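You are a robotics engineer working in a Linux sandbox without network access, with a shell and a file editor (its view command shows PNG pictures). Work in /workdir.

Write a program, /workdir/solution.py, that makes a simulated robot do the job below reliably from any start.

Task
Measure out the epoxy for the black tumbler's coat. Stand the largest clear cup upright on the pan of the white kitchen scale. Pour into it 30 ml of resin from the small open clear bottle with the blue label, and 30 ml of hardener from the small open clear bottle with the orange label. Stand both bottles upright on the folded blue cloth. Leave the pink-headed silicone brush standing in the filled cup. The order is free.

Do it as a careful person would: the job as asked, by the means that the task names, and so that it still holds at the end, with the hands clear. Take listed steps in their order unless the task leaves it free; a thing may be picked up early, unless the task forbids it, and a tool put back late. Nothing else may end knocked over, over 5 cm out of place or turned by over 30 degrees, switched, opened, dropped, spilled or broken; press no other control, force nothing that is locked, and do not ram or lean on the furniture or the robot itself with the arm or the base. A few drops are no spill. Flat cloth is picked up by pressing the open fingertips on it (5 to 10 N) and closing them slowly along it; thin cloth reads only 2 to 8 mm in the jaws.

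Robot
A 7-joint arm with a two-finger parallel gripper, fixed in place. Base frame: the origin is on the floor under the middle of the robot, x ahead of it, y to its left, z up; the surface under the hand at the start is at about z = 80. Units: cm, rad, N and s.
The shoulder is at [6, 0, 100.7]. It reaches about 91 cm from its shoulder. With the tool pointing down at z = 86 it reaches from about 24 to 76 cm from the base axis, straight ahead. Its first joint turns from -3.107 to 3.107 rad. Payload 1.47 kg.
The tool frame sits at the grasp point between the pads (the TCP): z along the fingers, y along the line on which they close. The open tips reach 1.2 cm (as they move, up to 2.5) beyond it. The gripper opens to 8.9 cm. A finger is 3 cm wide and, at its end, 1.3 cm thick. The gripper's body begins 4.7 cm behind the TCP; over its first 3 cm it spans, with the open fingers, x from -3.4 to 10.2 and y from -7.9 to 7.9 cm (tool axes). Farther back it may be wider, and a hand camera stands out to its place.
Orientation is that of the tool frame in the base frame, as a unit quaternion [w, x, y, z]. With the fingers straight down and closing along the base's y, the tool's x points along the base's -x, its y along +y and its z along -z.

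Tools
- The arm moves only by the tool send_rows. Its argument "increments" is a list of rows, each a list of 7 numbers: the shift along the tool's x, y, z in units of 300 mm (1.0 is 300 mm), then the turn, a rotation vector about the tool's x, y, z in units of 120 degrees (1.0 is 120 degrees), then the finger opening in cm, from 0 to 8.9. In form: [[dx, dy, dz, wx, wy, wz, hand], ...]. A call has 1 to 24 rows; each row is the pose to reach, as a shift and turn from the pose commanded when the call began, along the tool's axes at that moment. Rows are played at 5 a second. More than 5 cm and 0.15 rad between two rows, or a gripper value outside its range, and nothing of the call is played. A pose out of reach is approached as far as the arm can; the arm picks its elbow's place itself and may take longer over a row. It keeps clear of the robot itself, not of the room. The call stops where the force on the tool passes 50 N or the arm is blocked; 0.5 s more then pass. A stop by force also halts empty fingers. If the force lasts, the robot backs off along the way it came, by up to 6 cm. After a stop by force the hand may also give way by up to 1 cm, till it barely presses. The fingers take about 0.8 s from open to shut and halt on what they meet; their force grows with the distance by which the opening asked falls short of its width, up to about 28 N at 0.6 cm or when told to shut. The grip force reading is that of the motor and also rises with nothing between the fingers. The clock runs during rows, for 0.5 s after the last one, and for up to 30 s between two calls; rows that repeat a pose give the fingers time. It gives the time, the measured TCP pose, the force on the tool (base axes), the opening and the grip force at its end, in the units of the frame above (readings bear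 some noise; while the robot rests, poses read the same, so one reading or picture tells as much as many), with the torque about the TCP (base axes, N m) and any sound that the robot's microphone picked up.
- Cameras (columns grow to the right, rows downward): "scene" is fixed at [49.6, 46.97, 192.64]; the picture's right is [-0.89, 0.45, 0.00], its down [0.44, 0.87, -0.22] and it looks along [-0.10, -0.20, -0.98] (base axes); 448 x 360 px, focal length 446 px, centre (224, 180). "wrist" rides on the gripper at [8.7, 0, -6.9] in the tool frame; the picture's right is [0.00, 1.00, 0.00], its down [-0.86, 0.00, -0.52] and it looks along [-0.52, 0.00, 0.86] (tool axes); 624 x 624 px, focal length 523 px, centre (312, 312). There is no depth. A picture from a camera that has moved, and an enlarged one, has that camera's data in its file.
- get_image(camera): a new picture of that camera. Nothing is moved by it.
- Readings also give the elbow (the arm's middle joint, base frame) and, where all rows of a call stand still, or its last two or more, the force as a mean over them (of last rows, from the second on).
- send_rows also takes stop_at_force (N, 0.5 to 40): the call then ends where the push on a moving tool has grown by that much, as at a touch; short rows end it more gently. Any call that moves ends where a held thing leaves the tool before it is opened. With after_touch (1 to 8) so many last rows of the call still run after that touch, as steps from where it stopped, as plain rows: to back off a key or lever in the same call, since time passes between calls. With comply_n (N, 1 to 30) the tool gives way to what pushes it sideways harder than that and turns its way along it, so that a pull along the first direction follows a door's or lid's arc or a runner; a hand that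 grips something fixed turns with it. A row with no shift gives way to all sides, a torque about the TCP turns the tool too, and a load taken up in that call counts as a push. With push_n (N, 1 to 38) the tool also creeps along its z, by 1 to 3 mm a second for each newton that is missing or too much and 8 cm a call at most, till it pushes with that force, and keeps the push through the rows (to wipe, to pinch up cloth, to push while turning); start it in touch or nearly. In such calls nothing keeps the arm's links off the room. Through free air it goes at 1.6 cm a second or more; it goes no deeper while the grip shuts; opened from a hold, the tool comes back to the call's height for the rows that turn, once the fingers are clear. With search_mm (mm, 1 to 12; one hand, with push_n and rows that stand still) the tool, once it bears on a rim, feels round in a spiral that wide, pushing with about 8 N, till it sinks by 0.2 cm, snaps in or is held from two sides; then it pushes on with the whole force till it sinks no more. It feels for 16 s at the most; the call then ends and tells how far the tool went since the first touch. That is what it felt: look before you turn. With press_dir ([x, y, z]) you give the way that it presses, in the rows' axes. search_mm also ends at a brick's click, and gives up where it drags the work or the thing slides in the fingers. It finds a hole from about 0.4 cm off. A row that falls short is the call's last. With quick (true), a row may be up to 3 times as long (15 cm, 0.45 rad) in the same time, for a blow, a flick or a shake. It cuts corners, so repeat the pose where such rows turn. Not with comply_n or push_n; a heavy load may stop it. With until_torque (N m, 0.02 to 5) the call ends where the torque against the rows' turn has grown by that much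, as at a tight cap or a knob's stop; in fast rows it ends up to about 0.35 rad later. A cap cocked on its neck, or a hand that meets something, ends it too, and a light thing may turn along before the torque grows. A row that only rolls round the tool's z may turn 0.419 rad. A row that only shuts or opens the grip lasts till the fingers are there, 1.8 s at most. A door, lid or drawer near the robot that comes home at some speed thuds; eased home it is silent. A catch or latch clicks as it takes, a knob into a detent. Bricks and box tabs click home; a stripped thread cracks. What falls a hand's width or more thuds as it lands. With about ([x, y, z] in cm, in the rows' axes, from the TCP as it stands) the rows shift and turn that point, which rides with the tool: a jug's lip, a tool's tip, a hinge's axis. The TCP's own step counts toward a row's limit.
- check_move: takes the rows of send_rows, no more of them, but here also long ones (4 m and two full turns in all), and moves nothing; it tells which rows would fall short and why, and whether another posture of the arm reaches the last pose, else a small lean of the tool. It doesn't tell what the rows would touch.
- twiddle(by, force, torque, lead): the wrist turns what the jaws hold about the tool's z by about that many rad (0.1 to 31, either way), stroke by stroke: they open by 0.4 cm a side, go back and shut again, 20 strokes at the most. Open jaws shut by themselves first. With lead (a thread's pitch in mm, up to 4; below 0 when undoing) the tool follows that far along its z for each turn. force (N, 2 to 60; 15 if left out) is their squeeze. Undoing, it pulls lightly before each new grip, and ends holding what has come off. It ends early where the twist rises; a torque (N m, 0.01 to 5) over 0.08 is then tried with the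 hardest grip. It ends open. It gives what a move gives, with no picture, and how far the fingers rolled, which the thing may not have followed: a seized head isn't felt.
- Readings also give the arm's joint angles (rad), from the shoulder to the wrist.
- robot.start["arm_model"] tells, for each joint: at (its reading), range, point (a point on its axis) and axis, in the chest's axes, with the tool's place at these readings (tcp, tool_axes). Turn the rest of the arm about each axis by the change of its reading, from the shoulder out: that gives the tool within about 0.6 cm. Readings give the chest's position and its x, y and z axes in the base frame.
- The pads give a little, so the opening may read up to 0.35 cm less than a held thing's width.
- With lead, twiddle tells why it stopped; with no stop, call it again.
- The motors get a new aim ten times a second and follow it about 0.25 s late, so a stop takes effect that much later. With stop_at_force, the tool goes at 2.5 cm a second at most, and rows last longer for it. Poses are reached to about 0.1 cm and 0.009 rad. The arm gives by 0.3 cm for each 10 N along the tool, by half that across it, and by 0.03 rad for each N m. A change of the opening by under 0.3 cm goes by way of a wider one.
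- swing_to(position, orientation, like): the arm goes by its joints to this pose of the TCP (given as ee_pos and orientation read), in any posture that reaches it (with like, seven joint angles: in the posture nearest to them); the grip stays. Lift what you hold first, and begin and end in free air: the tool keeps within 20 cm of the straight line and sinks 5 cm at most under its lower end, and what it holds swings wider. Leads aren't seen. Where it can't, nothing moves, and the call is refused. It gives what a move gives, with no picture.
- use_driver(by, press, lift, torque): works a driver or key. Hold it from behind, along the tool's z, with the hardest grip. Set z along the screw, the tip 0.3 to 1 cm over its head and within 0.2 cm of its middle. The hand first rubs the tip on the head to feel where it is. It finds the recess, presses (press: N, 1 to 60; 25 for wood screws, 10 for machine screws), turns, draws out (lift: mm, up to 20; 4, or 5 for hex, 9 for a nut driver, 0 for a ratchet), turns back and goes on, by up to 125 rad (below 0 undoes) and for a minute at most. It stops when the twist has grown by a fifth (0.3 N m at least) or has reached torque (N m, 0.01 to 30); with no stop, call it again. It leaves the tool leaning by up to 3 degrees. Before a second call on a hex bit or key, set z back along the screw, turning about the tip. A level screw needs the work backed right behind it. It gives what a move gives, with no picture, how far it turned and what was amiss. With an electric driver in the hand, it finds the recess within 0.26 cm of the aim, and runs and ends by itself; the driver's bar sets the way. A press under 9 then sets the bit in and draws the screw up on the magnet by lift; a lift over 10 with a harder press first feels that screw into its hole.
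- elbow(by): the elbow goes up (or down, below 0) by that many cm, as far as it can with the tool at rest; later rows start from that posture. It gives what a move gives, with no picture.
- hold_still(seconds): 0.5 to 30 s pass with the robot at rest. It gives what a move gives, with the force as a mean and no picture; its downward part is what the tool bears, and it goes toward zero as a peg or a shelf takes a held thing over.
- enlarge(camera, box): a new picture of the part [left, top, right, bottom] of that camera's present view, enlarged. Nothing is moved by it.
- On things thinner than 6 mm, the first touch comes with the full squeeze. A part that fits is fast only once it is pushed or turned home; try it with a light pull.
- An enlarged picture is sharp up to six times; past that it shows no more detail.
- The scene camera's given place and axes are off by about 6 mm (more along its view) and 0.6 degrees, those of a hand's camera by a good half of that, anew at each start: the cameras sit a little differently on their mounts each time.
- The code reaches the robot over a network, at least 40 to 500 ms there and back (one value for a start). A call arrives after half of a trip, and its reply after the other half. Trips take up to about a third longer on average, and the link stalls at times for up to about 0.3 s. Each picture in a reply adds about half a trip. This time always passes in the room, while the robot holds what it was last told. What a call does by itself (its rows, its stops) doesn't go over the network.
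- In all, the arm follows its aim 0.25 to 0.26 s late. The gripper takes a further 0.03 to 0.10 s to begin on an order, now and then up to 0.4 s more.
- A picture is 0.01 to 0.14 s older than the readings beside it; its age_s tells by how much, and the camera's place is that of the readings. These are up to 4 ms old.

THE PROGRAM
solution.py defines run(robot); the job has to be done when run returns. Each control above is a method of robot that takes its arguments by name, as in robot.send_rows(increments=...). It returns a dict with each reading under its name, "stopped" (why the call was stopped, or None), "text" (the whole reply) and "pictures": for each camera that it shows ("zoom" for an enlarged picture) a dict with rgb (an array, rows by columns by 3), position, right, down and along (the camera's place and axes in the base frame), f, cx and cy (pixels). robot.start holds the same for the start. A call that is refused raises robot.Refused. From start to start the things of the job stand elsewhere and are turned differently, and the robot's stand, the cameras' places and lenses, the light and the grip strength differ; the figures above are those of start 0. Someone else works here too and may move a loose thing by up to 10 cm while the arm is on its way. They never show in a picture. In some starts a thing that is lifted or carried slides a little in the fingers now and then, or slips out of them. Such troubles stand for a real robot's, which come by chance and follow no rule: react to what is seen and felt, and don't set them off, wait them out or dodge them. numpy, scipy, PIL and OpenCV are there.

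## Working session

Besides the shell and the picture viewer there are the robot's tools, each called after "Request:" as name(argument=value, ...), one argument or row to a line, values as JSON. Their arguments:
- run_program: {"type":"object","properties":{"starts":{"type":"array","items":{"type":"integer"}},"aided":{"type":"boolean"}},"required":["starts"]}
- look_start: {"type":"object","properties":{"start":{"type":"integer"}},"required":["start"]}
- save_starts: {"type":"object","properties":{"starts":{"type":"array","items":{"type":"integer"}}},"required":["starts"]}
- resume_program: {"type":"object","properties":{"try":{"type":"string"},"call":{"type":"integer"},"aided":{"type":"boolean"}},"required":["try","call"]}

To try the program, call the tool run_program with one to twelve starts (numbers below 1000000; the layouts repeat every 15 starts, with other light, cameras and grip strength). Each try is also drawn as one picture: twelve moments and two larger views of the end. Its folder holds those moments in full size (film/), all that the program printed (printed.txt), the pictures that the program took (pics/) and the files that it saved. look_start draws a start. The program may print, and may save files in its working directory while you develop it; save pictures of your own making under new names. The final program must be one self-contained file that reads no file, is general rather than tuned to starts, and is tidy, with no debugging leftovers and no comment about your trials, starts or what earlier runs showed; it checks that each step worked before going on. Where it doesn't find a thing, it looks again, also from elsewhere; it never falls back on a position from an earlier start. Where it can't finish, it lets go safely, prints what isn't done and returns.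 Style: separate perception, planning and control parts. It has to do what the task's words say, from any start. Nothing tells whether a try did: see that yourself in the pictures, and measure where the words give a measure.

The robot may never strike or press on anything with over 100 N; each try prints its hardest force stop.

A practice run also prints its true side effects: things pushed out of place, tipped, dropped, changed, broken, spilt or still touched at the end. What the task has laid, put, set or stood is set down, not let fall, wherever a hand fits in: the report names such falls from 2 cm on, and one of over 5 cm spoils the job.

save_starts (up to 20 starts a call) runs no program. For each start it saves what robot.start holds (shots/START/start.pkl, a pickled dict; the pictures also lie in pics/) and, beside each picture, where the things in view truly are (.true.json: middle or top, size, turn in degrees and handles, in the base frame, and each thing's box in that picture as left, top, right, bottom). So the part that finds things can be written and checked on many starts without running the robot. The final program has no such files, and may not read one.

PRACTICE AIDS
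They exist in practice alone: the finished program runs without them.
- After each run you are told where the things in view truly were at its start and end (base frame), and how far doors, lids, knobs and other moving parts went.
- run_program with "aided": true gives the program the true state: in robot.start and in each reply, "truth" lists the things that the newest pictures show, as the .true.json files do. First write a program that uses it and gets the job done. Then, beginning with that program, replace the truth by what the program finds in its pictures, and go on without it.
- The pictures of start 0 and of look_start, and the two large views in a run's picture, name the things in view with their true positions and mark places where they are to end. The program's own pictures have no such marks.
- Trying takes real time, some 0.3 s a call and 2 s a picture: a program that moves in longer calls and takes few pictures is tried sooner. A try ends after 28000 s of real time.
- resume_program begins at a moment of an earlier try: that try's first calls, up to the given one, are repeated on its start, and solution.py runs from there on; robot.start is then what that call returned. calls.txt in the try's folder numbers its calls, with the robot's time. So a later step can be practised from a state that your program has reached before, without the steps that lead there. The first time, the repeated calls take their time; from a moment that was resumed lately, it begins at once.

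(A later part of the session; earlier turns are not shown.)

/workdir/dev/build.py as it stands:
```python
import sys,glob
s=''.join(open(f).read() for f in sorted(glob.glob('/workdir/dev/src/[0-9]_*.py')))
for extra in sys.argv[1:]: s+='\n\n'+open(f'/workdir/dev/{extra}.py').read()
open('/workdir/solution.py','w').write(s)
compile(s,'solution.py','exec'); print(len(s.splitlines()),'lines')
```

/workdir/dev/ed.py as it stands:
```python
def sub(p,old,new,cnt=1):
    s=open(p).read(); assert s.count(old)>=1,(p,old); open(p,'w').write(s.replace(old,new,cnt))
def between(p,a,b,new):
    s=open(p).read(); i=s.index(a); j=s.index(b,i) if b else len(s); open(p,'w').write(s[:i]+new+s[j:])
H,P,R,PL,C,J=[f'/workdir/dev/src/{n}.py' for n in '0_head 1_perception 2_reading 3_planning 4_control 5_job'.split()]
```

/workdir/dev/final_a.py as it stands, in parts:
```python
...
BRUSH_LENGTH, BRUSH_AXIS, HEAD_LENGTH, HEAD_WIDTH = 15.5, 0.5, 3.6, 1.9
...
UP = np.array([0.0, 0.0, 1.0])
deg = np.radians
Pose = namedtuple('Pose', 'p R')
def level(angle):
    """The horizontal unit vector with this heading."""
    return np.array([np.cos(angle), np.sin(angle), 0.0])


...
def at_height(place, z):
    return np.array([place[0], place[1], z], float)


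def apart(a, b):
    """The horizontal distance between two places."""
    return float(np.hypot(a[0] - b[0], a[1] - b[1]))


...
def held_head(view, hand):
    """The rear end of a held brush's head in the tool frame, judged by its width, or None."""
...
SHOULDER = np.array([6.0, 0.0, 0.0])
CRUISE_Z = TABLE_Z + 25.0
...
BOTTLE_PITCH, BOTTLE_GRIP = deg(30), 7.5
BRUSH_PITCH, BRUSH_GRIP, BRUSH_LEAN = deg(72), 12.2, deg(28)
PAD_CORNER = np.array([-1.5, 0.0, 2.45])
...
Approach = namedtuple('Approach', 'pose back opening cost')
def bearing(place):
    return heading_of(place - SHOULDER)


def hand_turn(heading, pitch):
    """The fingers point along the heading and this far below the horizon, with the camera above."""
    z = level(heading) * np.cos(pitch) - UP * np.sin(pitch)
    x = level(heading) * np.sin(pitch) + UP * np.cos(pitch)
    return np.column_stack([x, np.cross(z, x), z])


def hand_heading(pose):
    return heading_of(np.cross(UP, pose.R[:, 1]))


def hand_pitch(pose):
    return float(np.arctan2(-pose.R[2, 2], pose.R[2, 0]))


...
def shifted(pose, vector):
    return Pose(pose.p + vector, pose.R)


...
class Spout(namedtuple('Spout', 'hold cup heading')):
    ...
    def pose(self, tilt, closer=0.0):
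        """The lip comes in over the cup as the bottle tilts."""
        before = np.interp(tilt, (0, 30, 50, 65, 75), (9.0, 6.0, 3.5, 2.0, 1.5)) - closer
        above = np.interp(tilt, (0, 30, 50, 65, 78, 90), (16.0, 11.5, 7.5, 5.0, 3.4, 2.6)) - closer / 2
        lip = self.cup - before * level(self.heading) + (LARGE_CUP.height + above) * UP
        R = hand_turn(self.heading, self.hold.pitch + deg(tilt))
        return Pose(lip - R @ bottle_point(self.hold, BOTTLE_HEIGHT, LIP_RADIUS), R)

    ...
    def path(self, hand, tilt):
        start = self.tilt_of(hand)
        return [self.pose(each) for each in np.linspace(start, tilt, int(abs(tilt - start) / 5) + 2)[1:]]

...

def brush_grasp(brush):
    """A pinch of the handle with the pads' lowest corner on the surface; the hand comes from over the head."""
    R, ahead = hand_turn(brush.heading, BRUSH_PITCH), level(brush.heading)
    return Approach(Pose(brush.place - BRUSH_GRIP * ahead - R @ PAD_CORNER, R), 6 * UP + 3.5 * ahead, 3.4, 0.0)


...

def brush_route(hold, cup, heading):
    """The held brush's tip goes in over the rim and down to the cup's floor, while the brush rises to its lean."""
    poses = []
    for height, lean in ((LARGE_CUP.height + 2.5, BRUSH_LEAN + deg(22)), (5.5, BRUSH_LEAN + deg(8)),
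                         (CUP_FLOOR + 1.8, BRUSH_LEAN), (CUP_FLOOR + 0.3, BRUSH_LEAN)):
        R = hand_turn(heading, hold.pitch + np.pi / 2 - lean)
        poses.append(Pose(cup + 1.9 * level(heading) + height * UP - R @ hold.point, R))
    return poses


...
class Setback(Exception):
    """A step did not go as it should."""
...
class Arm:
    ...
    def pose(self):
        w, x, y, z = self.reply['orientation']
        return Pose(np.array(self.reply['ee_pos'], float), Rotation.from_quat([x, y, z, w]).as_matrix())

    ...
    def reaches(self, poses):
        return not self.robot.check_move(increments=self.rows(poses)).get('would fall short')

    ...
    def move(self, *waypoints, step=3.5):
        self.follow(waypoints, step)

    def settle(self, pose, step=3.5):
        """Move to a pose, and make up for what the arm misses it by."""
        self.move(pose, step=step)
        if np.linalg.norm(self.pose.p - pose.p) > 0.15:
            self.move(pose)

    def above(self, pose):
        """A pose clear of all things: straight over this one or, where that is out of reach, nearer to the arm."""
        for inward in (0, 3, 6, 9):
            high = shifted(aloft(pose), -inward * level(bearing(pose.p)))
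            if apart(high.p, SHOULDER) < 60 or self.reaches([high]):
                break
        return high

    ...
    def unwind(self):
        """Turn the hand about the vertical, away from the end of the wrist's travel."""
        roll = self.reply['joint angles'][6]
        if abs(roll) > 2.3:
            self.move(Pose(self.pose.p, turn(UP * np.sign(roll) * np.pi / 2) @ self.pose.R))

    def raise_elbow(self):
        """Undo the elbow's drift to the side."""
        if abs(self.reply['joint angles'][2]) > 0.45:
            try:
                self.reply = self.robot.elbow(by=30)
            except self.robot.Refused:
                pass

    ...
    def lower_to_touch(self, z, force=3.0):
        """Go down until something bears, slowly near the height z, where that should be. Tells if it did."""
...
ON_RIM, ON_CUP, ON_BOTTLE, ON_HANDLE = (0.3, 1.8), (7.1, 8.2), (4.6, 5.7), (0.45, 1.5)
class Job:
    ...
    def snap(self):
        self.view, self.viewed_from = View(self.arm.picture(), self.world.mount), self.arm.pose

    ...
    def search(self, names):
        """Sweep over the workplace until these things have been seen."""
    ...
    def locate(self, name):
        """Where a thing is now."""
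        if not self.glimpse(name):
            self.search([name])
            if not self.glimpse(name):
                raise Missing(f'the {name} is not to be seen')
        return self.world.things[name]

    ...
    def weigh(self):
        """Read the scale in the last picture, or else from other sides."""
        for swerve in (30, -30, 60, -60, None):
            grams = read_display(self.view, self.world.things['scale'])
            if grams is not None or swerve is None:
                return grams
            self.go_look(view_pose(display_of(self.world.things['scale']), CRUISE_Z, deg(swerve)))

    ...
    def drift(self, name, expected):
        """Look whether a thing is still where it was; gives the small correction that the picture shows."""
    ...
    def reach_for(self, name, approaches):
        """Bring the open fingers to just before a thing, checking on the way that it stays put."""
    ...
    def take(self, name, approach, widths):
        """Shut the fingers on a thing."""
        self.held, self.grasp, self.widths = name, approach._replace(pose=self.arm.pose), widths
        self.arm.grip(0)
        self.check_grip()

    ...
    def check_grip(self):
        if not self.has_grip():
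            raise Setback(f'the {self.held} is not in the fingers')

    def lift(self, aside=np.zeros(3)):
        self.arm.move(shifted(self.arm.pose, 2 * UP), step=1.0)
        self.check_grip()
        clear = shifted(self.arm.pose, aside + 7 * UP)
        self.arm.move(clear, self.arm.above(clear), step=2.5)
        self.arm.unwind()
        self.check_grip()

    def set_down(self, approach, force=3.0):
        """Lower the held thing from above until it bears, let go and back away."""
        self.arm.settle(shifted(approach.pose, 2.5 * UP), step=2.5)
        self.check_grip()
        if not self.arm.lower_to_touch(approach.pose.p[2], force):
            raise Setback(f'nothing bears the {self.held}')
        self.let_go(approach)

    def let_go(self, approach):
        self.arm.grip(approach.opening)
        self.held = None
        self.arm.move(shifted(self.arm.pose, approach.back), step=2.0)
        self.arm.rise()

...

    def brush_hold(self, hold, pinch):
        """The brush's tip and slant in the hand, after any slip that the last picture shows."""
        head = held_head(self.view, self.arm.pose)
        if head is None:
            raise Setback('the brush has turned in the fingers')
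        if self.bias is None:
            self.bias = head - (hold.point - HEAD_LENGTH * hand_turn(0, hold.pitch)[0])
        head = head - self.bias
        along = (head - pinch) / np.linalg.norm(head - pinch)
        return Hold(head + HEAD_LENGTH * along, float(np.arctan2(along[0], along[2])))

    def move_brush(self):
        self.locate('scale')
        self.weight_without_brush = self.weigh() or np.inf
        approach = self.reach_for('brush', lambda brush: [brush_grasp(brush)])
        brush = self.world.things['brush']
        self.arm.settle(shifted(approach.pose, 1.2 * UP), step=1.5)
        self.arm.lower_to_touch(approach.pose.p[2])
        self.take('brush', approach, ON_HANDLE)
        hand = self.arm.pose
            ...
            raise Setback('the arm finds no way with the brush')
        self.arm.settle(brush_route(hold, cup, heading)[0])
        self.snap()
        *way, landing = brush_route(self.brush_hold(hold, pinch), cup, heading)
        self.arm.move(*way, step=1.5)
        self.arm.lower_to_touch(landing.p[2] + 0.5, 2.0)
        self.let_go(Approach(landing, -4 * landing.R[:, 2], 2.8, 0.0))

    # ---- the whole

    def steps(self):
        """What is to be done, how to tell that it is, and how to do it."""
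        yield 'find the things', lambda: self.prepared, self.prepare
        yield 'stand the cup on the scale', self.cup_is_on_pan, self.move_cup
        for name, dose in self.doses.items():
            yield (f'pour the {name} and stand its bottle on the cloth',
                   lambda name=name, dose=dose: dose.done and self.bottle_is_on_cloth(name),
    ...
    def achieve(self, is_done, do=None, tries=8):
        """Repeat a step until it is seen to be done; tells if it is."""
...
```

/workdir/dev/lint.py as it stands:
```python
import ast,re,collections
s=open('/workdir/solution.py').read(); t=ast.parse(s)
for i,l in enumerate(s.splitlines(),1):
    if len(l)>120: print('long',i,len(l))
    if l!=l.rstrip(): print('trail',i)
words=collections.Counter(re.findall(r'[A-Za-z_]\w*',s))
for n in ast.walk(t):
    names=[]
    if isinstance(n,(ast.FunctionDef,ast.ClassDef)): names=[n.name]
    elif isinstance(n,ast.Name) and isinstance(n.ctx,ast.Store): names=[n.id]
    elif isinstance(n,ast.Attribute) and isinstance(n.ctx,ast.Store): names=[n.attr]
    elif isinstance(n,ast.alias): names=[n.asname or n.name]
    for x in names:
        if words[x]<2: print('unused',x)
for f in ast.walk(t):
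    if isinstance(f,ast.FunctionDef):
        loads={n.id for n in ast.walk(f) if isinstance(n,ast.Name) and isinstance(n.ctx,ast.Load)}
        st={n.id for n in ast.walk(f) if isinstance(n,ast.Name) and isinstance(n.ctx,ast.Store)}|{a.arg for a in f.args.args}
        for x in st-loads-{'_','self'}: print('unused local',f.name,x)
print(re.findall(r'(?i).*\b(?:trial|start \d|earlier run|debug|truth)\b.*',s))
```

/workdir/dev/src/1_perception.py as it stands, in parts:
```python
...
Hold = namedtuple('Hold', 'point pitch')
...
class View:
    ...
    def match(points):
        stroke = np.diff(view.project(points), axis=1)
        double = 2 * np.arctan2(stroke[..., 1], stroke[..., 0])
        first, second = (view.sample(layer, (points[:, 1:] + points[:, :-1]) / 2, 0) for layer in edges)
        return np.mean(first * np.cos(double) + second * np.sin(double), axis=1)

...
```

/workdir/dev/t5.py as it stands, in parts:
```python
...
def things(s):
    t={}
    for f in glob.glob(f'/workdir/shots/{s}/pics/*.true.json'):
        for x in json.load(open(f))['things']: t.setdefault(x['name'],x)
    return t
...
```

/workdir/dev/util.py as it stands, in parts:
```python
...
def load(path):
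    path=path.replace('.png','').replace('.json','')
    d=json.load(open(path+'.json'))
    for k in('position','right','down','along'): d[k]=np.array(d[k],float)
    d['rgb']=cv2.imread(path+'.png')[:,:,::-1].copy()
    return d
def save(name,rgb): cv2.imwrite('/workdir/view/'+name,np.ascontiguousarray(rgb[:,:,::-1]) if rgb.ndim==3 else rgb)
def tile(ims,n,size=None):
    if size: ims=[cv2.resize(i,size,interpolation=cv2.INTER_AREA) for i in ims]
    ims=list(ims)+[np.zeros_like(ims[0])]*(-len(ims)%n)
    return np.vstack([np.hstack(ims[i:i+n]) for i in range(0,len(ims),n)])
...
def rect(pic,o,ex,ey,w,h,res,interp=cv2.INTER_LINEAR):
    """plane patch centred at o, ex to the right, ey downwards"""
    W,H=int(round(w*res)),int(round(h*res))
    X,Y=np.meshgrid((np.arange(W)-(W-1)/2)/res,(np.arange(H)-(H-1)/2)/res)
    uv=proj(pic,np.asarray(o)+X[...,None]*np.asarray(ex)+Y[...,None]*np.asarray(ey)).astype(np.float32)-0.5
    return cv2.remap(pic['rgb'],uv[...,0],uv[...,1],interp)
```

View /workdir/view/fin_w.png

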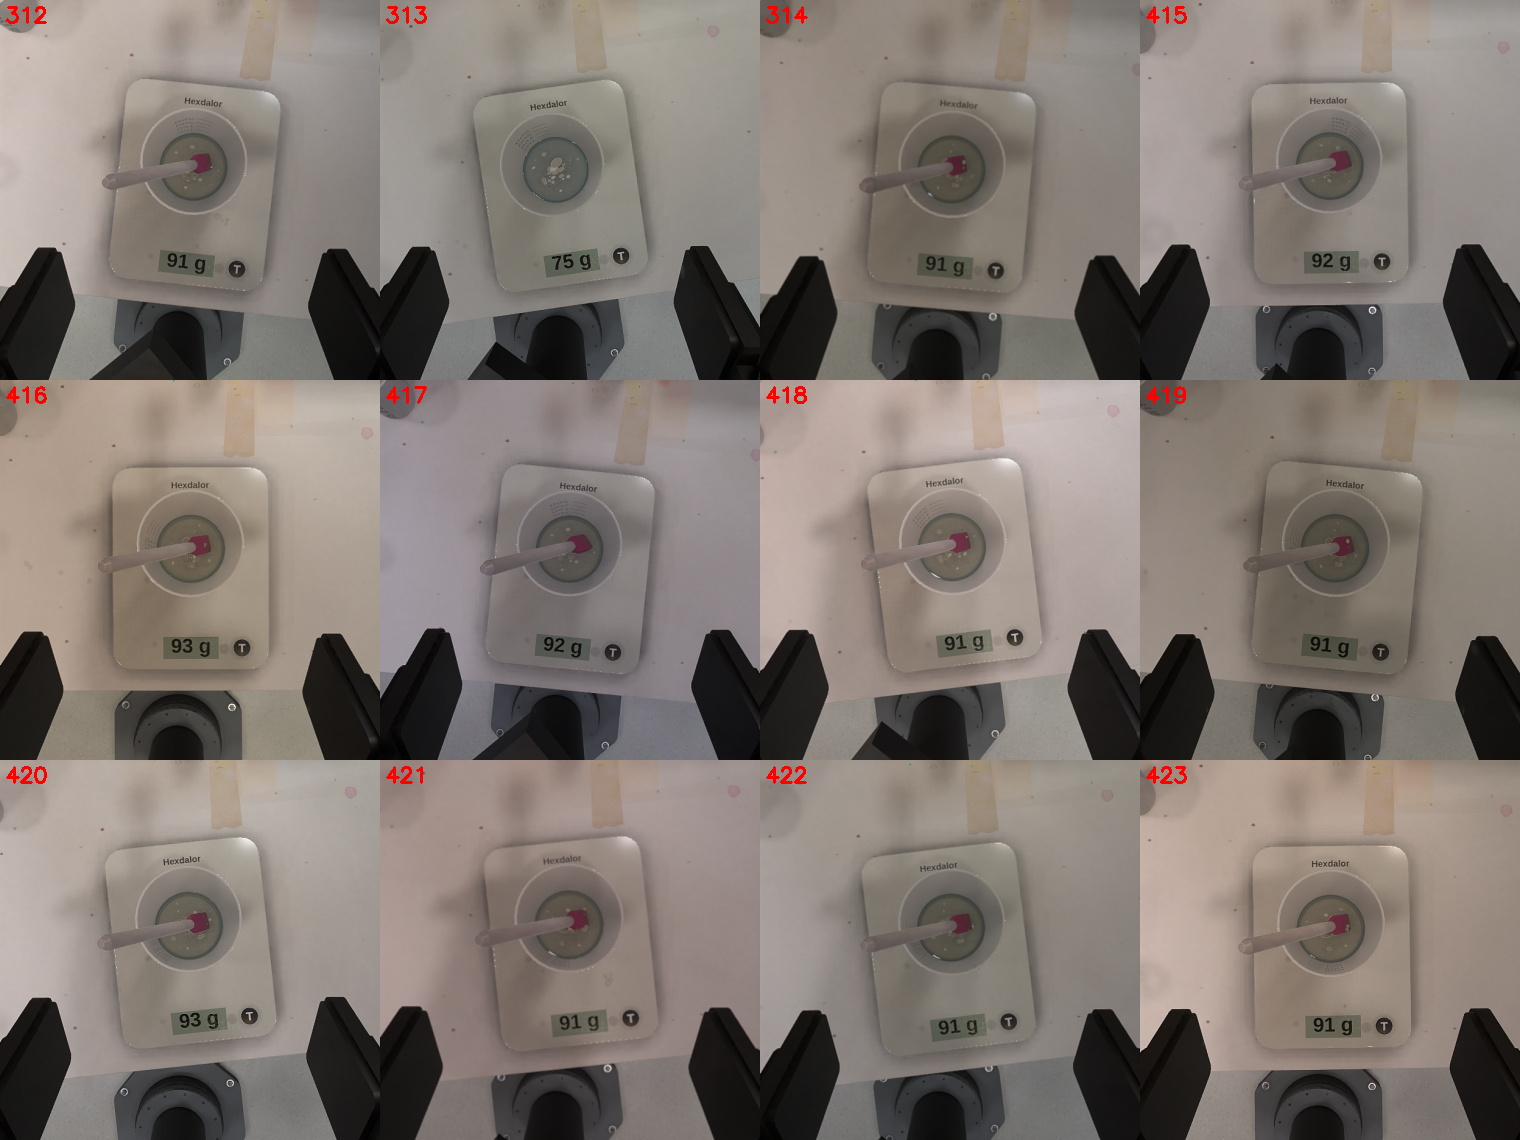

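View /workdir/view/m.png

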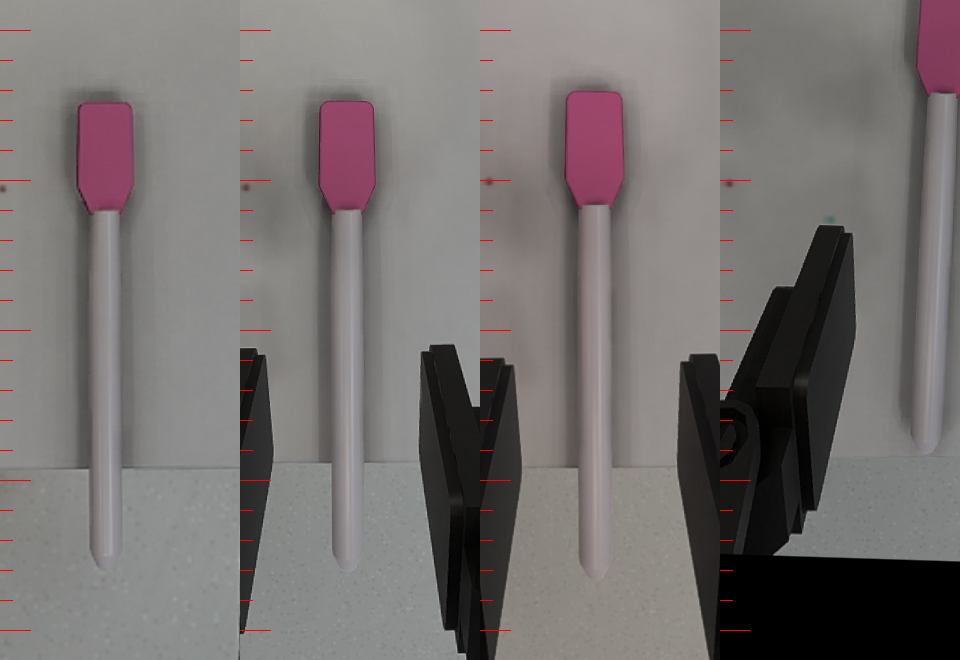

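```bash
cd /workdir; ls shots | tr '\n' ' '; python3 - <<'E'
import json,glob,numpy as np
for s in range(15):
    fs=glob.glob(f'shots/{s}/pics/*scene*.true.json')
    if not fs: continue
    t=json.load(open(fs[0]))
    if isinstance(t,dict): t=t.get('things',t)
    for x in t:
        if 'brush' in x['name'] and 'silicone' in x['name']: print(s,{k:v for k,v in x.items() if k not in('box','name')})
E
grep -n "> take brush" -B32 -A40 runs/038_start205/log.txt | cut -c1-190 | sed -e 's/ q=\[[^]]*\]*//' | head -120
```

```text
0 1 10 11 12 13 14 2 3 4 5 6 7 8 9 0 {'centre': [67.7, 2.7, 80.5], 'size': [1.9, 1.1, 15.5], 'yaw': -45.0, 'tilt': 90, 'foot_top_z': [79.8, 81.2]}
1 {'centre': [64.1, -0.8, 80.5], 'size': [1.9, 1.1, 15.5], 'yaw': -45.0, 'tilt': 90, 'foot_top_z': [79.8, 81.2]}
2 {'centre': [64.1, -0.8, 80.5], 'size': [1.9, 1.1, 15.5], 'yaw': -45.0, 'tilt': 90, 'foot_top_z': [79.8, 81.2]}
3 {'centre': [64.1, 6.2, 80.5], 'size': [1.9, 1.1, 15.5], 'yaw': -45.0, 'tilt': 90, 'foot_top_z': [79.8, 81.2]}
4 {'centre': [64.1, 6.2, 80.5], 'size': [1.9, 1.1, 15.5], 'yaw': -45.0, 'tilt': 90, 'foot_top_z': [79.8, 81.2]}
5 {'centre': [60.6, -4.4, 80.5], 'size': [1.9, 1.1, 15.5], 'yaw': -45.0, 'tilt': 90, 'foot_top_z': [79.8, 81.2]}
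6 {'centre': [60.6, -4.4, 80.5], 'size': [1.9, 1.1, 15.5], 'yaw': -45.0, 'tilt': 90, 'foot_top_z': [79.8, 81.2]}
7 {'centre': [60.6, 2.7, 80.5], 'size': [1.9, 1.1, 15.5], 'yaw': -45.0, 'tilt': 90, 'foot_top_z': [79.8, 81.2]}
8 {'centre': [64.1, 6.2, 80.5], 'size': [1.9, 1.1, 15.5], 'yaw': -45.0, 'tilt': 90, 'foot_top_z': [79.8, 81.2]}
9 {'centre': [67.7, 2.7, 80.5], 'size': [1.9, 1.1, 15.5], 'yaw': -45.0, 'tilt': 90, 'foot_top_z': [79.8, 81.2]}
10 {'centre': [60.6, 2.7, 80.5], 'size': [1.9, 1.1, 15.5], 'yaw': -45.0, 'tilt': 90, 'foot_top_z': [79.8, 81.2]}
11 {'centre': [64.1, 6.2, 80.5], 'size': [1.9, 1.1, 15.5], 'yaw': -45.0, 'tilt': 90, 'foot_top_z': [79.8, 81.2]}
12 {'centre': [53.5, 2.7, 80.5], 'size': [1.9, 1.1, 15.5], 'yaw': -45.0, 'tilt': 90, 'foot_top_z': [79.8, 81.2]}
13 {'centre': [60.6, -4.4, 80.5], 'size': [1.9, 1.1, 15.5], 'yaw': -45.0, 'tilt': 90, 'foot_top_z': [79.8, 81.2]}
14 {'centre': [57.1, 6.2, 80.5], 'size': [1.9, 1.1, 15.5], 'yaw': -45.0, 'tilt': 90, 'foot_top_z': [79.8, 81.2]}
434-  #224 image wrist
435-    saw cup [42.81 35.91 81.8 ] s=0.75 err=0.09 | scale [43.12 35.96 81.8 ] s=0.93 err=0.14  2.0s
436-> weigh
437-< weigh 76
438-  #225 swing n=0 t=363.1 p=[54.6, 2.23, 106.0] o=8.89 F=[-0.7, 0.2, 0.6]   ELB 128.9
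439-  #226 elbow n=0 t=364.2 p=[54.57, 2.29, 106.02] o=8.89 F=[-0.5, -0.1, 0.5]   SHORT row 1 ELB 129.72
440-  #227 image wrist
441-    saw brush [65.98  8.15 80.  ] s=0.29 err=0.11  2.0s
442-> choose brush
443-  #228 elbow n=0 t=367.6 p=[54.57, 2.29, 106.03] o=8.89 F=[0.7, 0.6, -0.6]   SHORT row 1 ELB 129.72
444-< choose (array([57.9 , -0.08, 82.79]), 46, 0.0)
445-  #230 elbow n=0 t=368.7 p=[54.57, 2.29, 106.03] o=8.89 F=[0.0, 0.6, -0.5]   SHORT row 1 ELB 129.72
446-  #231 send_ n=7 t=370.8 p=[60.28, 2.52, 105.01] o=3.35 F=[0.1, 0.0, 0.6]   ELB 129.59
447-  #232 elbow n=0 t=371.7 p=[60.26, 2.52, 104.98] o=3.35 F=[-0.4, 0.3, 0.4]   SHORT row 1 ELB 129.59
448-> drift brush
449-  #233 image wrist
450-    saw brush [66.02  8.11 80.  ] s=0.29 err=0.09 (of ('brush',)) 0.3s
451-< drift [ 0.04 -0.04  0.  ]
452-  #234 send_ n=5 t=374.1 p=[60.57, 2.14, 88.67] o=3.35 F=[1.1, -0.8, 0.1]   ELB 127.55
453-  #235 send_ n=1 t=374.9 p=[60.36, 2.48, 88.96] o=3.35 F=[0.1, -0.1, 0.8]   ELB 127.77
454-> drift brush
455-  #236 image wrist
456-    saw brush [65.99  8.07 80.  ] s=0.29 err=0.14 (of ('brush',)) 0.2s
457-< drift [ 0.01 -0.08  0.  ]
458-  #237 send_ n=2 t=376.4 p=[59.15, 1.44, 86.34] o=3.35 F=[-0.5, -0.2, 0.0]   ELB 127.43
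459-  #238 send_ n=1 t=377.3 p=[59.52, 1.29, 86.45] o=3.35 F=[0.7, -0.9, 0.1]   ELB 127.66
460-> drift brush
461-  #239 image wrist
462-    saw brush [65.99  8.1  80.  ] s=0.27 err=0.13 (of ('brush',)) 0.2s
463-< drift [ 0.01 -0.05  0.  ]
464-  #240 send_ n=3 t=379.0 p=[57.93, -0.22, 84.0] o=3.35 F=[0.6, 0.6, -0.7]   ELB 127.34
465-  #241 send_ n=11 t=381.0 p=[57.91, -0.19, 82.78] o=3.35 F=[-0.4, -0.9, -0.3] stopped in row 7: the force on the tool changed by as much as 
466:> take brush
467-  #242 send_ n=2 t=382.5 p=[57.92, -0.17, 82.82] o=1.07 F=[-0.4, 0.8, 1.4]   ELB 126.95
468-  #243 image wrist
469-> brush_hold
470-< brush_hold Hold(point=array([10.29,  0.  ,  5.73]), pitch=1.2566370614359172)
471-> lift
472-    TRUE silicone brush [60.7  2.7 80.6] -> [60.7  2.6 82.5] -44.0 90
473-  #244 send_ n=2 t=383.8 p=[57.96, -0.24, 84.8] o=1.07 F=[0.5, 0.0, -0.5]   ELB 127.8
474-    TRUE silicone brush [60.7  2.6 82.5] -> [65.3  8.6 80.6] -48.0 90
475-  #245 send_ n=10 t=386.5 p=[62.95, 4.88, 103.16] o=0.01 F=[-0.7, 0.6, 1.4] stopped in row 10: the held thing left the tool; the commanded p
476-> make_safe
477-  #246 hold_ n=0 t=387.6 p=[62.93, 4.71, 102.96] o=0.01 F=[-0.5, 0.2, 0.7]   ELB 128.64
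478-  #247 send_ n=2 t=389.1 p=[62.93, 4.71, 102.96] o=3.41 F=[0.3, -0.1, -0.3]   ELB 128.64
479-  #248 send_ n=4 t=390.6 p=[65.25, 7.26, 108.95] o=3.41 F=[0.3, 0.8, -0.1]   ELB 127.6
480-> brush_is_in_cup
481-  #249 swing n=0 t=393.1 p=[38.48, 31.66, 105.96] o=3.41 F=[-0.4, 0.4, 0.3]   ELB 126.38
482-  #250 elbow n=0 t=394.5 p=[38.5, 31.71, 105.98] o=3.41 F=[-0.1, 0.4, -0.6]   SHORT row 1 ELB 128.95
483-  #251 send_ n=2 t=396.2 p=[38.5, 31.71, 105.99] o=8.9 F=[-0.8, -0.3, 0.7]   ELB 128.98
484-  #252 image wrist
485-    saw cup [42.83 35.9  81.8 ] s=0.92 err=0.07 | scale [43.03 35.96 81.8 ] s=0.93 err=0.07  2.0s
486-  #253 swing_to REFUSED it found no way there; nothing moved
487-  #254 send_ n=2 t=400.1 p=[35.44, 28.61, 106.02] o=8.9 F=[0.8, -0.2, -0.3]   ELB 127.15
488-  #255 image wrist
489-    saw cup [42.82 35.9  81.8 ] s=0.86 err=0.08 | scale [42.95 36.02 81.8 ] s=0.93 err=0.13  2.0s
490-> weigh
491-< weigh 76
492-< brush_is_in_cup False
493-> move_brush
494-  #256 image wrist
495-    saw cup [42.82 35.9  81.8 ] s=0.78 err=0.08 | scale [42.95 36.01 81.8 ] s=0.93 err=0.12  2.0s
496-> weigh
497-< weigh 76
498-  #257 swing n=0 t=407.8 p=[54.55, 2.29, 105.96] o=8.9 F=[-0.6, 0.1, -0.4]   ELB 128.97
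499-  #258 elbow n=0 t=408.9 p=[54.51, 2.34, 105.97] o=8.9 F=[0.0, -0.5, 0.1]   SHORT row 1 ELB 129.47
500-  #259 image wrist
501-    saw brush [70.93 13.67 80.  ] s=0.30 err=0.17  2.0s
502-  #260 swing n=0 t=412.8 p=[59.25, 7.56, 117.97] o=8.9 F=[0.4, 0.5, 0.5]   ELB 130.39
503-  #261 image wrist
504-    saw brush [70.95 13.69 80.  ] s=0.30 err=0.14  2.3s
505-> choose brush
506-< choose (array([62.47,  5.88, 82.79]), 37, 0.0)
507-  #263 send_ n=6 t=417.6 p=[65.19, 8.15, 105.2] o=3.41 F=[-0.6, -0.1, 0.4]   ELB 128.3
508-> drift brush
509-  #264 image wrist
510-    saw brush [70.96 13.73 80.  ] s=0.30 err=0.11 (of ('brush',)) 0.3s
511-< drift [0.01 0.04 0.  ]
512-  #265 send_ n=5 t=419.9 p=[64.93, 8.33, 88.5] o=3.41 F=[0.5, 0.1, 0.7]   ELB 126.55
513-  #266 send_ n=1 t=420.9 p=[64.98, 8.26, 88.77] o=3.41 F=[-0.1, 0.5, -0.1]   ELB 126.55
514-> drift brush
515-  #267 image wrist
516-    saw brush [70.92 13.7  80.  ] s=0.30 err=0.16 (of ('brush',)) 0.2s
517-< drift [-0.03  0.    0.  ]
518-  #268 send_ n=2 t=422.4 p=[63.99, 7.31, 86.44] o=3.41 F=[1.1, 0.8, -0.5]   ELB 126.42
519-> drift brush
520-  #269 image wrist
521-    saw brush [70.93 13.67 80.  ] s=0.29 err=0.17 (of ('brush',)) 0.2s
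522-< drift [-0.02 -0.03  0.  ]
523-  #270 send_ n=3 t=424.1 p=[62.45, 5.98, 84.05] o=3.41 F=[0.3, -0.4, -0.8]   ELB 126.43
524-  #271 send_ n=12 t=426.4 p=[62.52, 5.96, 82.83] o=3.41 F=[-0.9, 0.2, 0.9] stopped in row 8: the force on the tool changed by as much as was
525:> take brush
526-  #272 send_ n=2 t=427.9 p=[62.51, 5.98, 82.88] o=1.1 F=[-0.5, 0.6, 1.6]   ELB 125.78
527-  #273 image wrist
528-> brush_hold
529-< brush_hold Hold(point=array([10.08,  0.  ,  5.83]), pitch=1.2566370614359172)
530-> lift
531-    TRUE silicone brush [65.3  8.5 80.6] -> [65.2  8.5 82.6] -47.0 89
532-  #274 send_ n=2 t=429.2 p=[62.48, 5.93, 84.89] o=1.1 F=[0.0, 0.1, -0.1]   ELB 126.67
533-    TRUE silicone brush [65.3  8.5 82.6] -> [68.5 11.3 80.6] -48.0 90
534-  #276 send_ n=10 t=431.5 p=[67.7, 10.69, 97.38] o=0.01 F=[0.3, -0.3, 2.0] stopped in row 8: the held thing left the tool; the commanded pos
535-> make_safe
536-  #277 hold_ n=0 t=432.6 p=[67.58, 10.65, 96.91] o=0.01 F=[-0.7, 0.8, 0.3]   ELB 126.81
537-  #278 send_ n=2 t=434.1 p=[67.57, 10.66, 96.9] o=3.41 F=[-0.2, 1.0, -0.1]   ELB 126.81
538-  #279 send_ n=4 t=435.7 p=[70.04, 13.12, 102.96] o=3.41 F=[-0.2, 0.1, 0.3]   ELB 125.43
539-  #281 send_ n=1 t=436.7 p=[70.01, 13.06, 104.96] o=3.41 F=[-0.4, -0.8, -1.5]   ELB 125.88
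540-> brush_is_in_cup
541-  #282 swing n=0 t=438.7 p=[38.52, 31.71, 105.99] o=3.41 F=[-0.1, 0.3, 0.5]   ELB 126.67
542-  #283 elbow n=0 t=440.1 p=[38.54, 31.7, 106.02] o=3.41 F=[0.8, -0.3, 0.5]   SHORT row 1 ELB 128.97
543-  #284 send_ n=2 t=441.7 p=[38.53, 31.7, 106.04] o=8.82 F=[0.0, -0.2, 0.0]   ELB 128.97
544-  #285 image wrist
545-    saw cup [42.83 35.91 81.8 ] s=0.92 err=0.07 | scale [43.03 35.97 81.8 ] s=0.93 err=0.08  2.2s
546-  #286 swing_to REFUSED it found no way there; nothing moved
547-  #287 send_ n=2 t=445.8 p=[35.44, 28.48, 105.91] o=8.82 F=[-0.1, -0.4, -0.5]   ELB 127.16
548-  #288 image wrist
549-    saw cup [42.83 35.89 81.8 ] s=0.75 err=0.07 | scale [42.94 36.   81.8 ] s=0.94 err=0.11  2.1s
550-> weigh
551-< weigh 76
552-< brush_is_in_cup False
553-> move_brush
```

```bash
cd /workdir; ls runs/*/log.txt | wc -l; python3 - <<'E'
import glob,re,numpy as np
for f in sorted(glob.glob('runs/*/log.txt')):
    last=None; out=[]; held=None
    for l in open(f):
        if l.startswith('> take '): held=l.split()[2]; last=None
        m=re.match(r'\s+ring \(array\(\[(.*?)\]\), (?:np.float64\()?([-\d.]+)',l)
        if m:
            p=np.array([float(x) for x in m.group(1).split(',')]); 
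            if last is not None and np.linalg.norm(p-last[0])>0.3: out.append(f'{held}:{np.linalg.norm(p-last[0]):.2f}cm/{float(m.group(2))-last[1]:.0f}d')
            last=(p,float(m.group(2)))
        if 'the held thing left' in l: out.append(f'LOST {held}@{re.search(r"row (\d+)",l).group(1)} z={re.search(r"p=\[.*?, .*?, (.*?)\]",l).group(1)}')
    if out: print(f.split('/')[1],' '.join(out))
E
```

```text
97
013_start40 LOST hardener@7 z=102.99
019_start40 LOST brush@7 z=98.65
019_start48 LOST resin@7 z=104.99
019_start52 resin:0.64cm/0d resin:0.32cm/4d
024_start65 LOST cup@6 z=104.98
024_start67 LOST resin@7 z=100.79
024_start68 LOST hardener@7 z=100.77
030_start86 hardener:0.65cm/-4d
030_start88 hardener:0.38cm/1d
034_start91 hardener:0.63cm/-1d
034_start96 LOST resin@7 z=105.05 hardener:0.39cm/3d LOST brush@8 z=105.09
038_start200 LOST brush@10 z=105.08 LOST brush@8 z=96.22
038_start205 LOST brush@10 z=103.16 LOST brush@8 z=97.38 LOST brush@2 z=85.61
```

```bash
cd /workdir; python3 - <<'E'
import sys,glob,cv2,numpy as np
sys.path.insert(0,'dev'); from util import *
A=[]
for s in range(15):
    p=load(glob.glob(f'shots/{s}/pics/*scene.png')[0])
    h=np.array([1,1,0])/2**.5; r=np.array([1,-1,0])/2**.5
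    im=rect(p,np.array([48,32,80.]),r,-h,110,60,4.2); cv2.putText(im,str(s),(5,22),0,0.7,(255,0,0),2); A.append(im)
save('lay.png',tile(A,3))
E
```

```text
(no output)
```

View /workdir/view/lay.png

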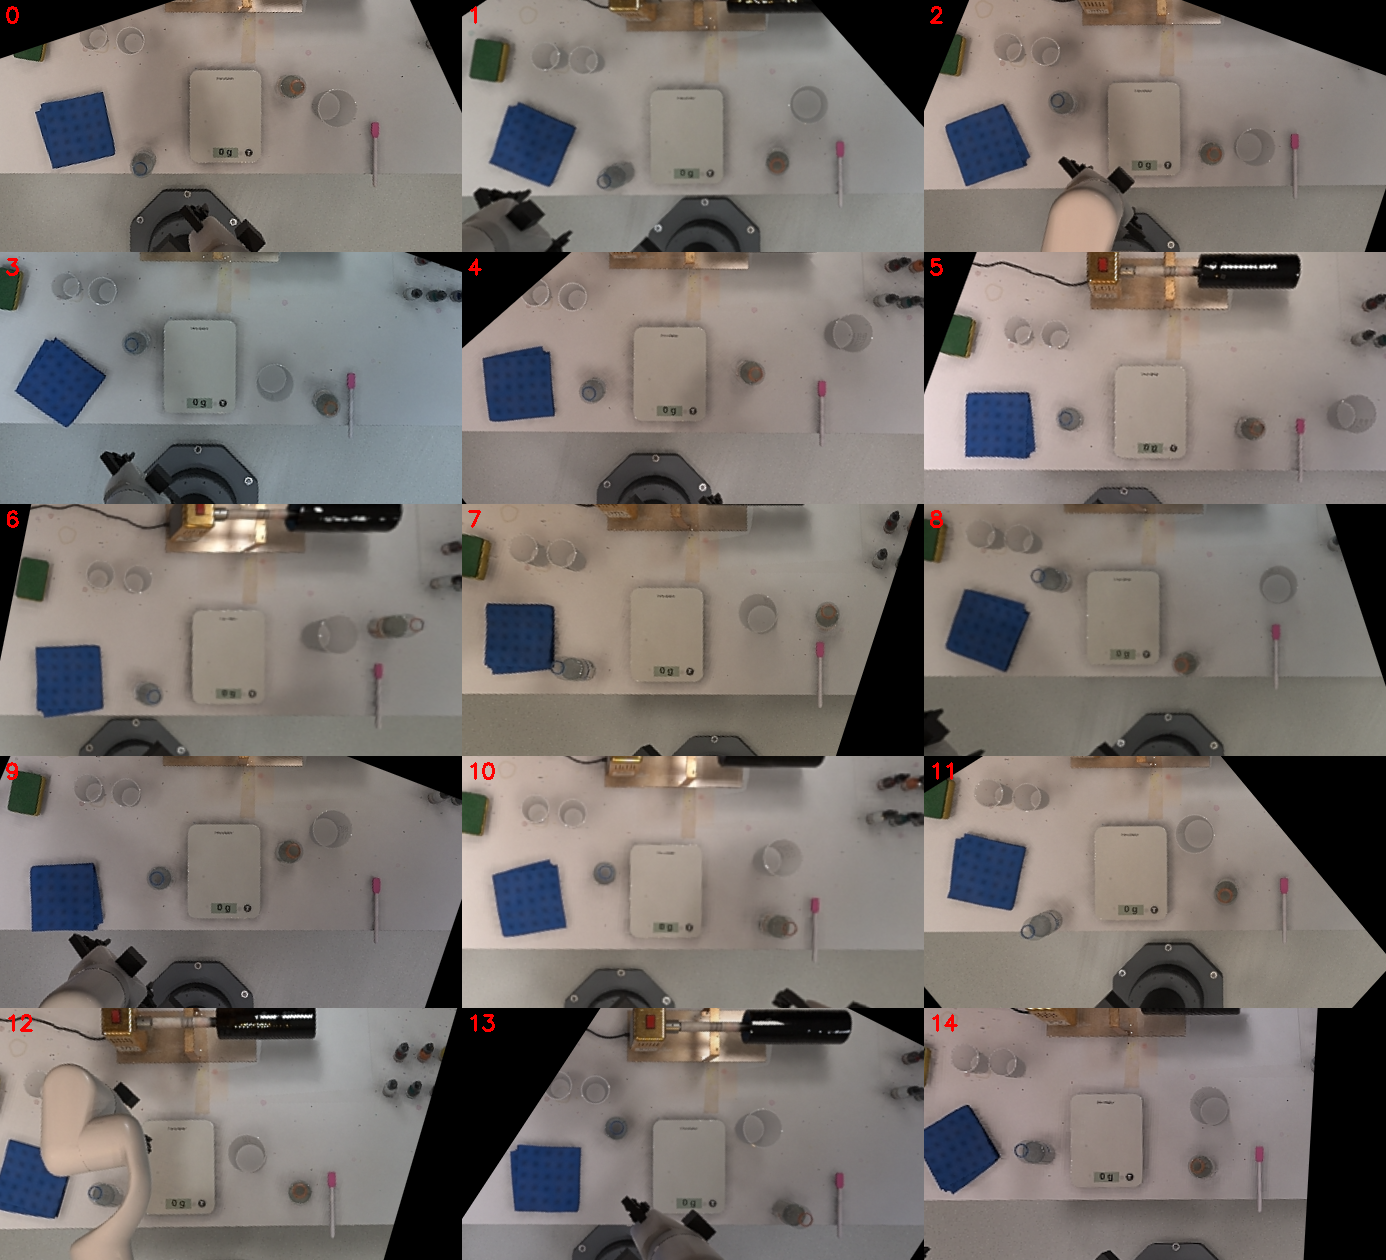

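```bash
cd /workdir; cp -r dev/src dev/src_final_a; cat > dev/e8.py <<'E'
import sys; sys.path.insert(0,'/workdir/dev')
from ed import *
sub(PL,"BRUSH_PITCH, BRUSH_GRIP, BRUSH_LEAN = deg(72), 12.2, deg(28)","BRUSH_GRIP, BRUSH_LEAN = 13.0, deg(28)")
between(PL,"def brush_grasp(brush):","def brush_route(",'''def brush_grasps(brush):
    """Pinches near the handle's end, with the pads' lowest corner level with the surface. The flattest is the best,
    as the handle then runs along the pads. A steep hand comes from over the head, to keep that in view."""
    ahead = level(brush.heading)
    for pitch, lead, cost in ((35, 0.0, 0.0), (55, 1.5, 1.0), (72, 3.5, 2.0)):
        R = hand_turn(brush.heading, deg(pitch))
        yield Approach(Pose(brush.place - BRUSH_GRIP * ahead - R @ PAD_CORNER, R), 6 * UP + lead * ahead, 3.4, cost)


def brush_departure(hand):
    """The hand rises head first and turns down, so that the brush comes to hang over where it lay."""
    heading = hand_heading(hand)
    place = hand.p + 7 * level(heading)
    reach = min(apart(place, SHOULDER), 63)
    return Pose(at_height(SHOULDER + reach * level(bearing(place)), hand.p[2] + 14), hand_turn(heading, np.pi / 2))


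def brush_hover(cup, heading):
    """From here the camera sees the cup past the hanging brush."""
    return Pose(at_height(cup, CRUISE_Z + 3), hand_turn(heading, np.pi / 2))


''')
between(J,"    def lift(self, aside","    def set_down(",'''    def lift(self, clear=None):
        """Raise the held thing, straight up or by way of the given pose."""
        self.arm.move(shifted(self.arm.pose, 2 * UP), step=1.0)
        self.check_grip()
        clear = clear or shifted(self.arm.pose, 7 * UP)
        self.arm.move(clear, self.arm.above(clear), step=2.5)
        self.arm.unwind()
        self.check_grip()

''')
between(J,"    def move_brush(self):","    # ---- the whole",'''    def take_brush(self):
        """Pinch the handle as deep as the pads can go: past the table's edge, if the handle juts out over it."""
        approach = self.reach_for('brush', brush_grasps)
        self.arm.settle(shifted(approach.pose, 1.2 * UP), step=1.5)
        self.arm.lower_to_touch(approach.pose.p[2] - 0.5)
        self.take('brush', approach, ON_HANDLE)
        hand, tip = self.arm.pose, self.world.things['brush'].place + BRUSH_AXIS * UP
        hold = Hold((tip - hand.p) @ hand.R * [1, 0, 1], hand_pitch(hand))
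        self.bias = None
        self.snap()
        self.brush_hold(hold)
        self.lift(brush_departure(hand))
        return hold

    def choose_brush_heading(self, hold, cup):
        """The brush is to lean to one side, where it does not hide the display."""
        self.arm.raise_elbow()
        for heading in bearing(cup) + deg([-70, 70, -90, 90, -50, 50, -110, 110]):
            if self.arm.reaches(brush_route(hold, cup, heading)):
                return heading
        raise Setback('the arm finds no way with the brush')

    def move_brush(self):
        self.locate('scale')
        self.weight_without_brush = self.weigh() or np.inf
        hold = self.take_brush()
        cup = self.world.things['cup']
        self.arm.move(self.arm.above(brush_hover(cup.place, bearing(cup.place))))
        heading = self.choose_brush_heading(hold, cup.place)
        cup = cup.place + self.drift('cup', cup)
        self.arm.settle(brush_route(self.brush_hold(hold), cup, heading)[0])
        self.snap()
        *way, landing = brush_route(self.brush_hold(hold), cup, heading)
        self.arm.move(*way, step=1.5)
        self.arm.lower_to_touch(landing.p[2] + 0.5, 2.0)
        self.let_go(Approach(landing, -4 * landing.R[:, 2], 2.8, 0.0))

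''')
between(J,"    def brush_hold(self, hold, pinch):","    def take_brush(",'''    def brush_hold(self, hold):
        """The brush's tip and slant in the hand, after any slip since this hold that the last picture shows."""
        head, along = held_head(self.view, self.arm.pose), hand_turn(0, hold.pitch)[0]
        if head is None:
            raise Setback('the brush has turned in the fingers')
        if self.bias is None:
            self.bias = head - (hold.point - HEAD_LENGTH * along)
        head, pinch = head - self.bias, hold.point - BRUSH_GRIP * along
        along = (head - pinch) / np.linalg.norm(head - pinch)
        return Hold(head + HEAD_LENGTH * along, float(np.arctan2(along[0], along[2])))

''')
E
python3 dev/e8.py; cat > dev/exp7.py <<'E'
def _run(robot):
    job=Job(robot)
    steps=list(job.steps())
    for k in (0,1,4):
        print(steps[k][0],job.achieve(*steps[k][1:]))
E
python3 dev/build.py log exp7; python3 dev/lint.py | tail
```

```text
1596 lines
long 1530 203
long 1546 174
long 1549 318
long 1550 123
long 1562 147
long 1565 222
long 1584 138
unused _json
unused __getattr__
["            t=r.get('truth')"]
```

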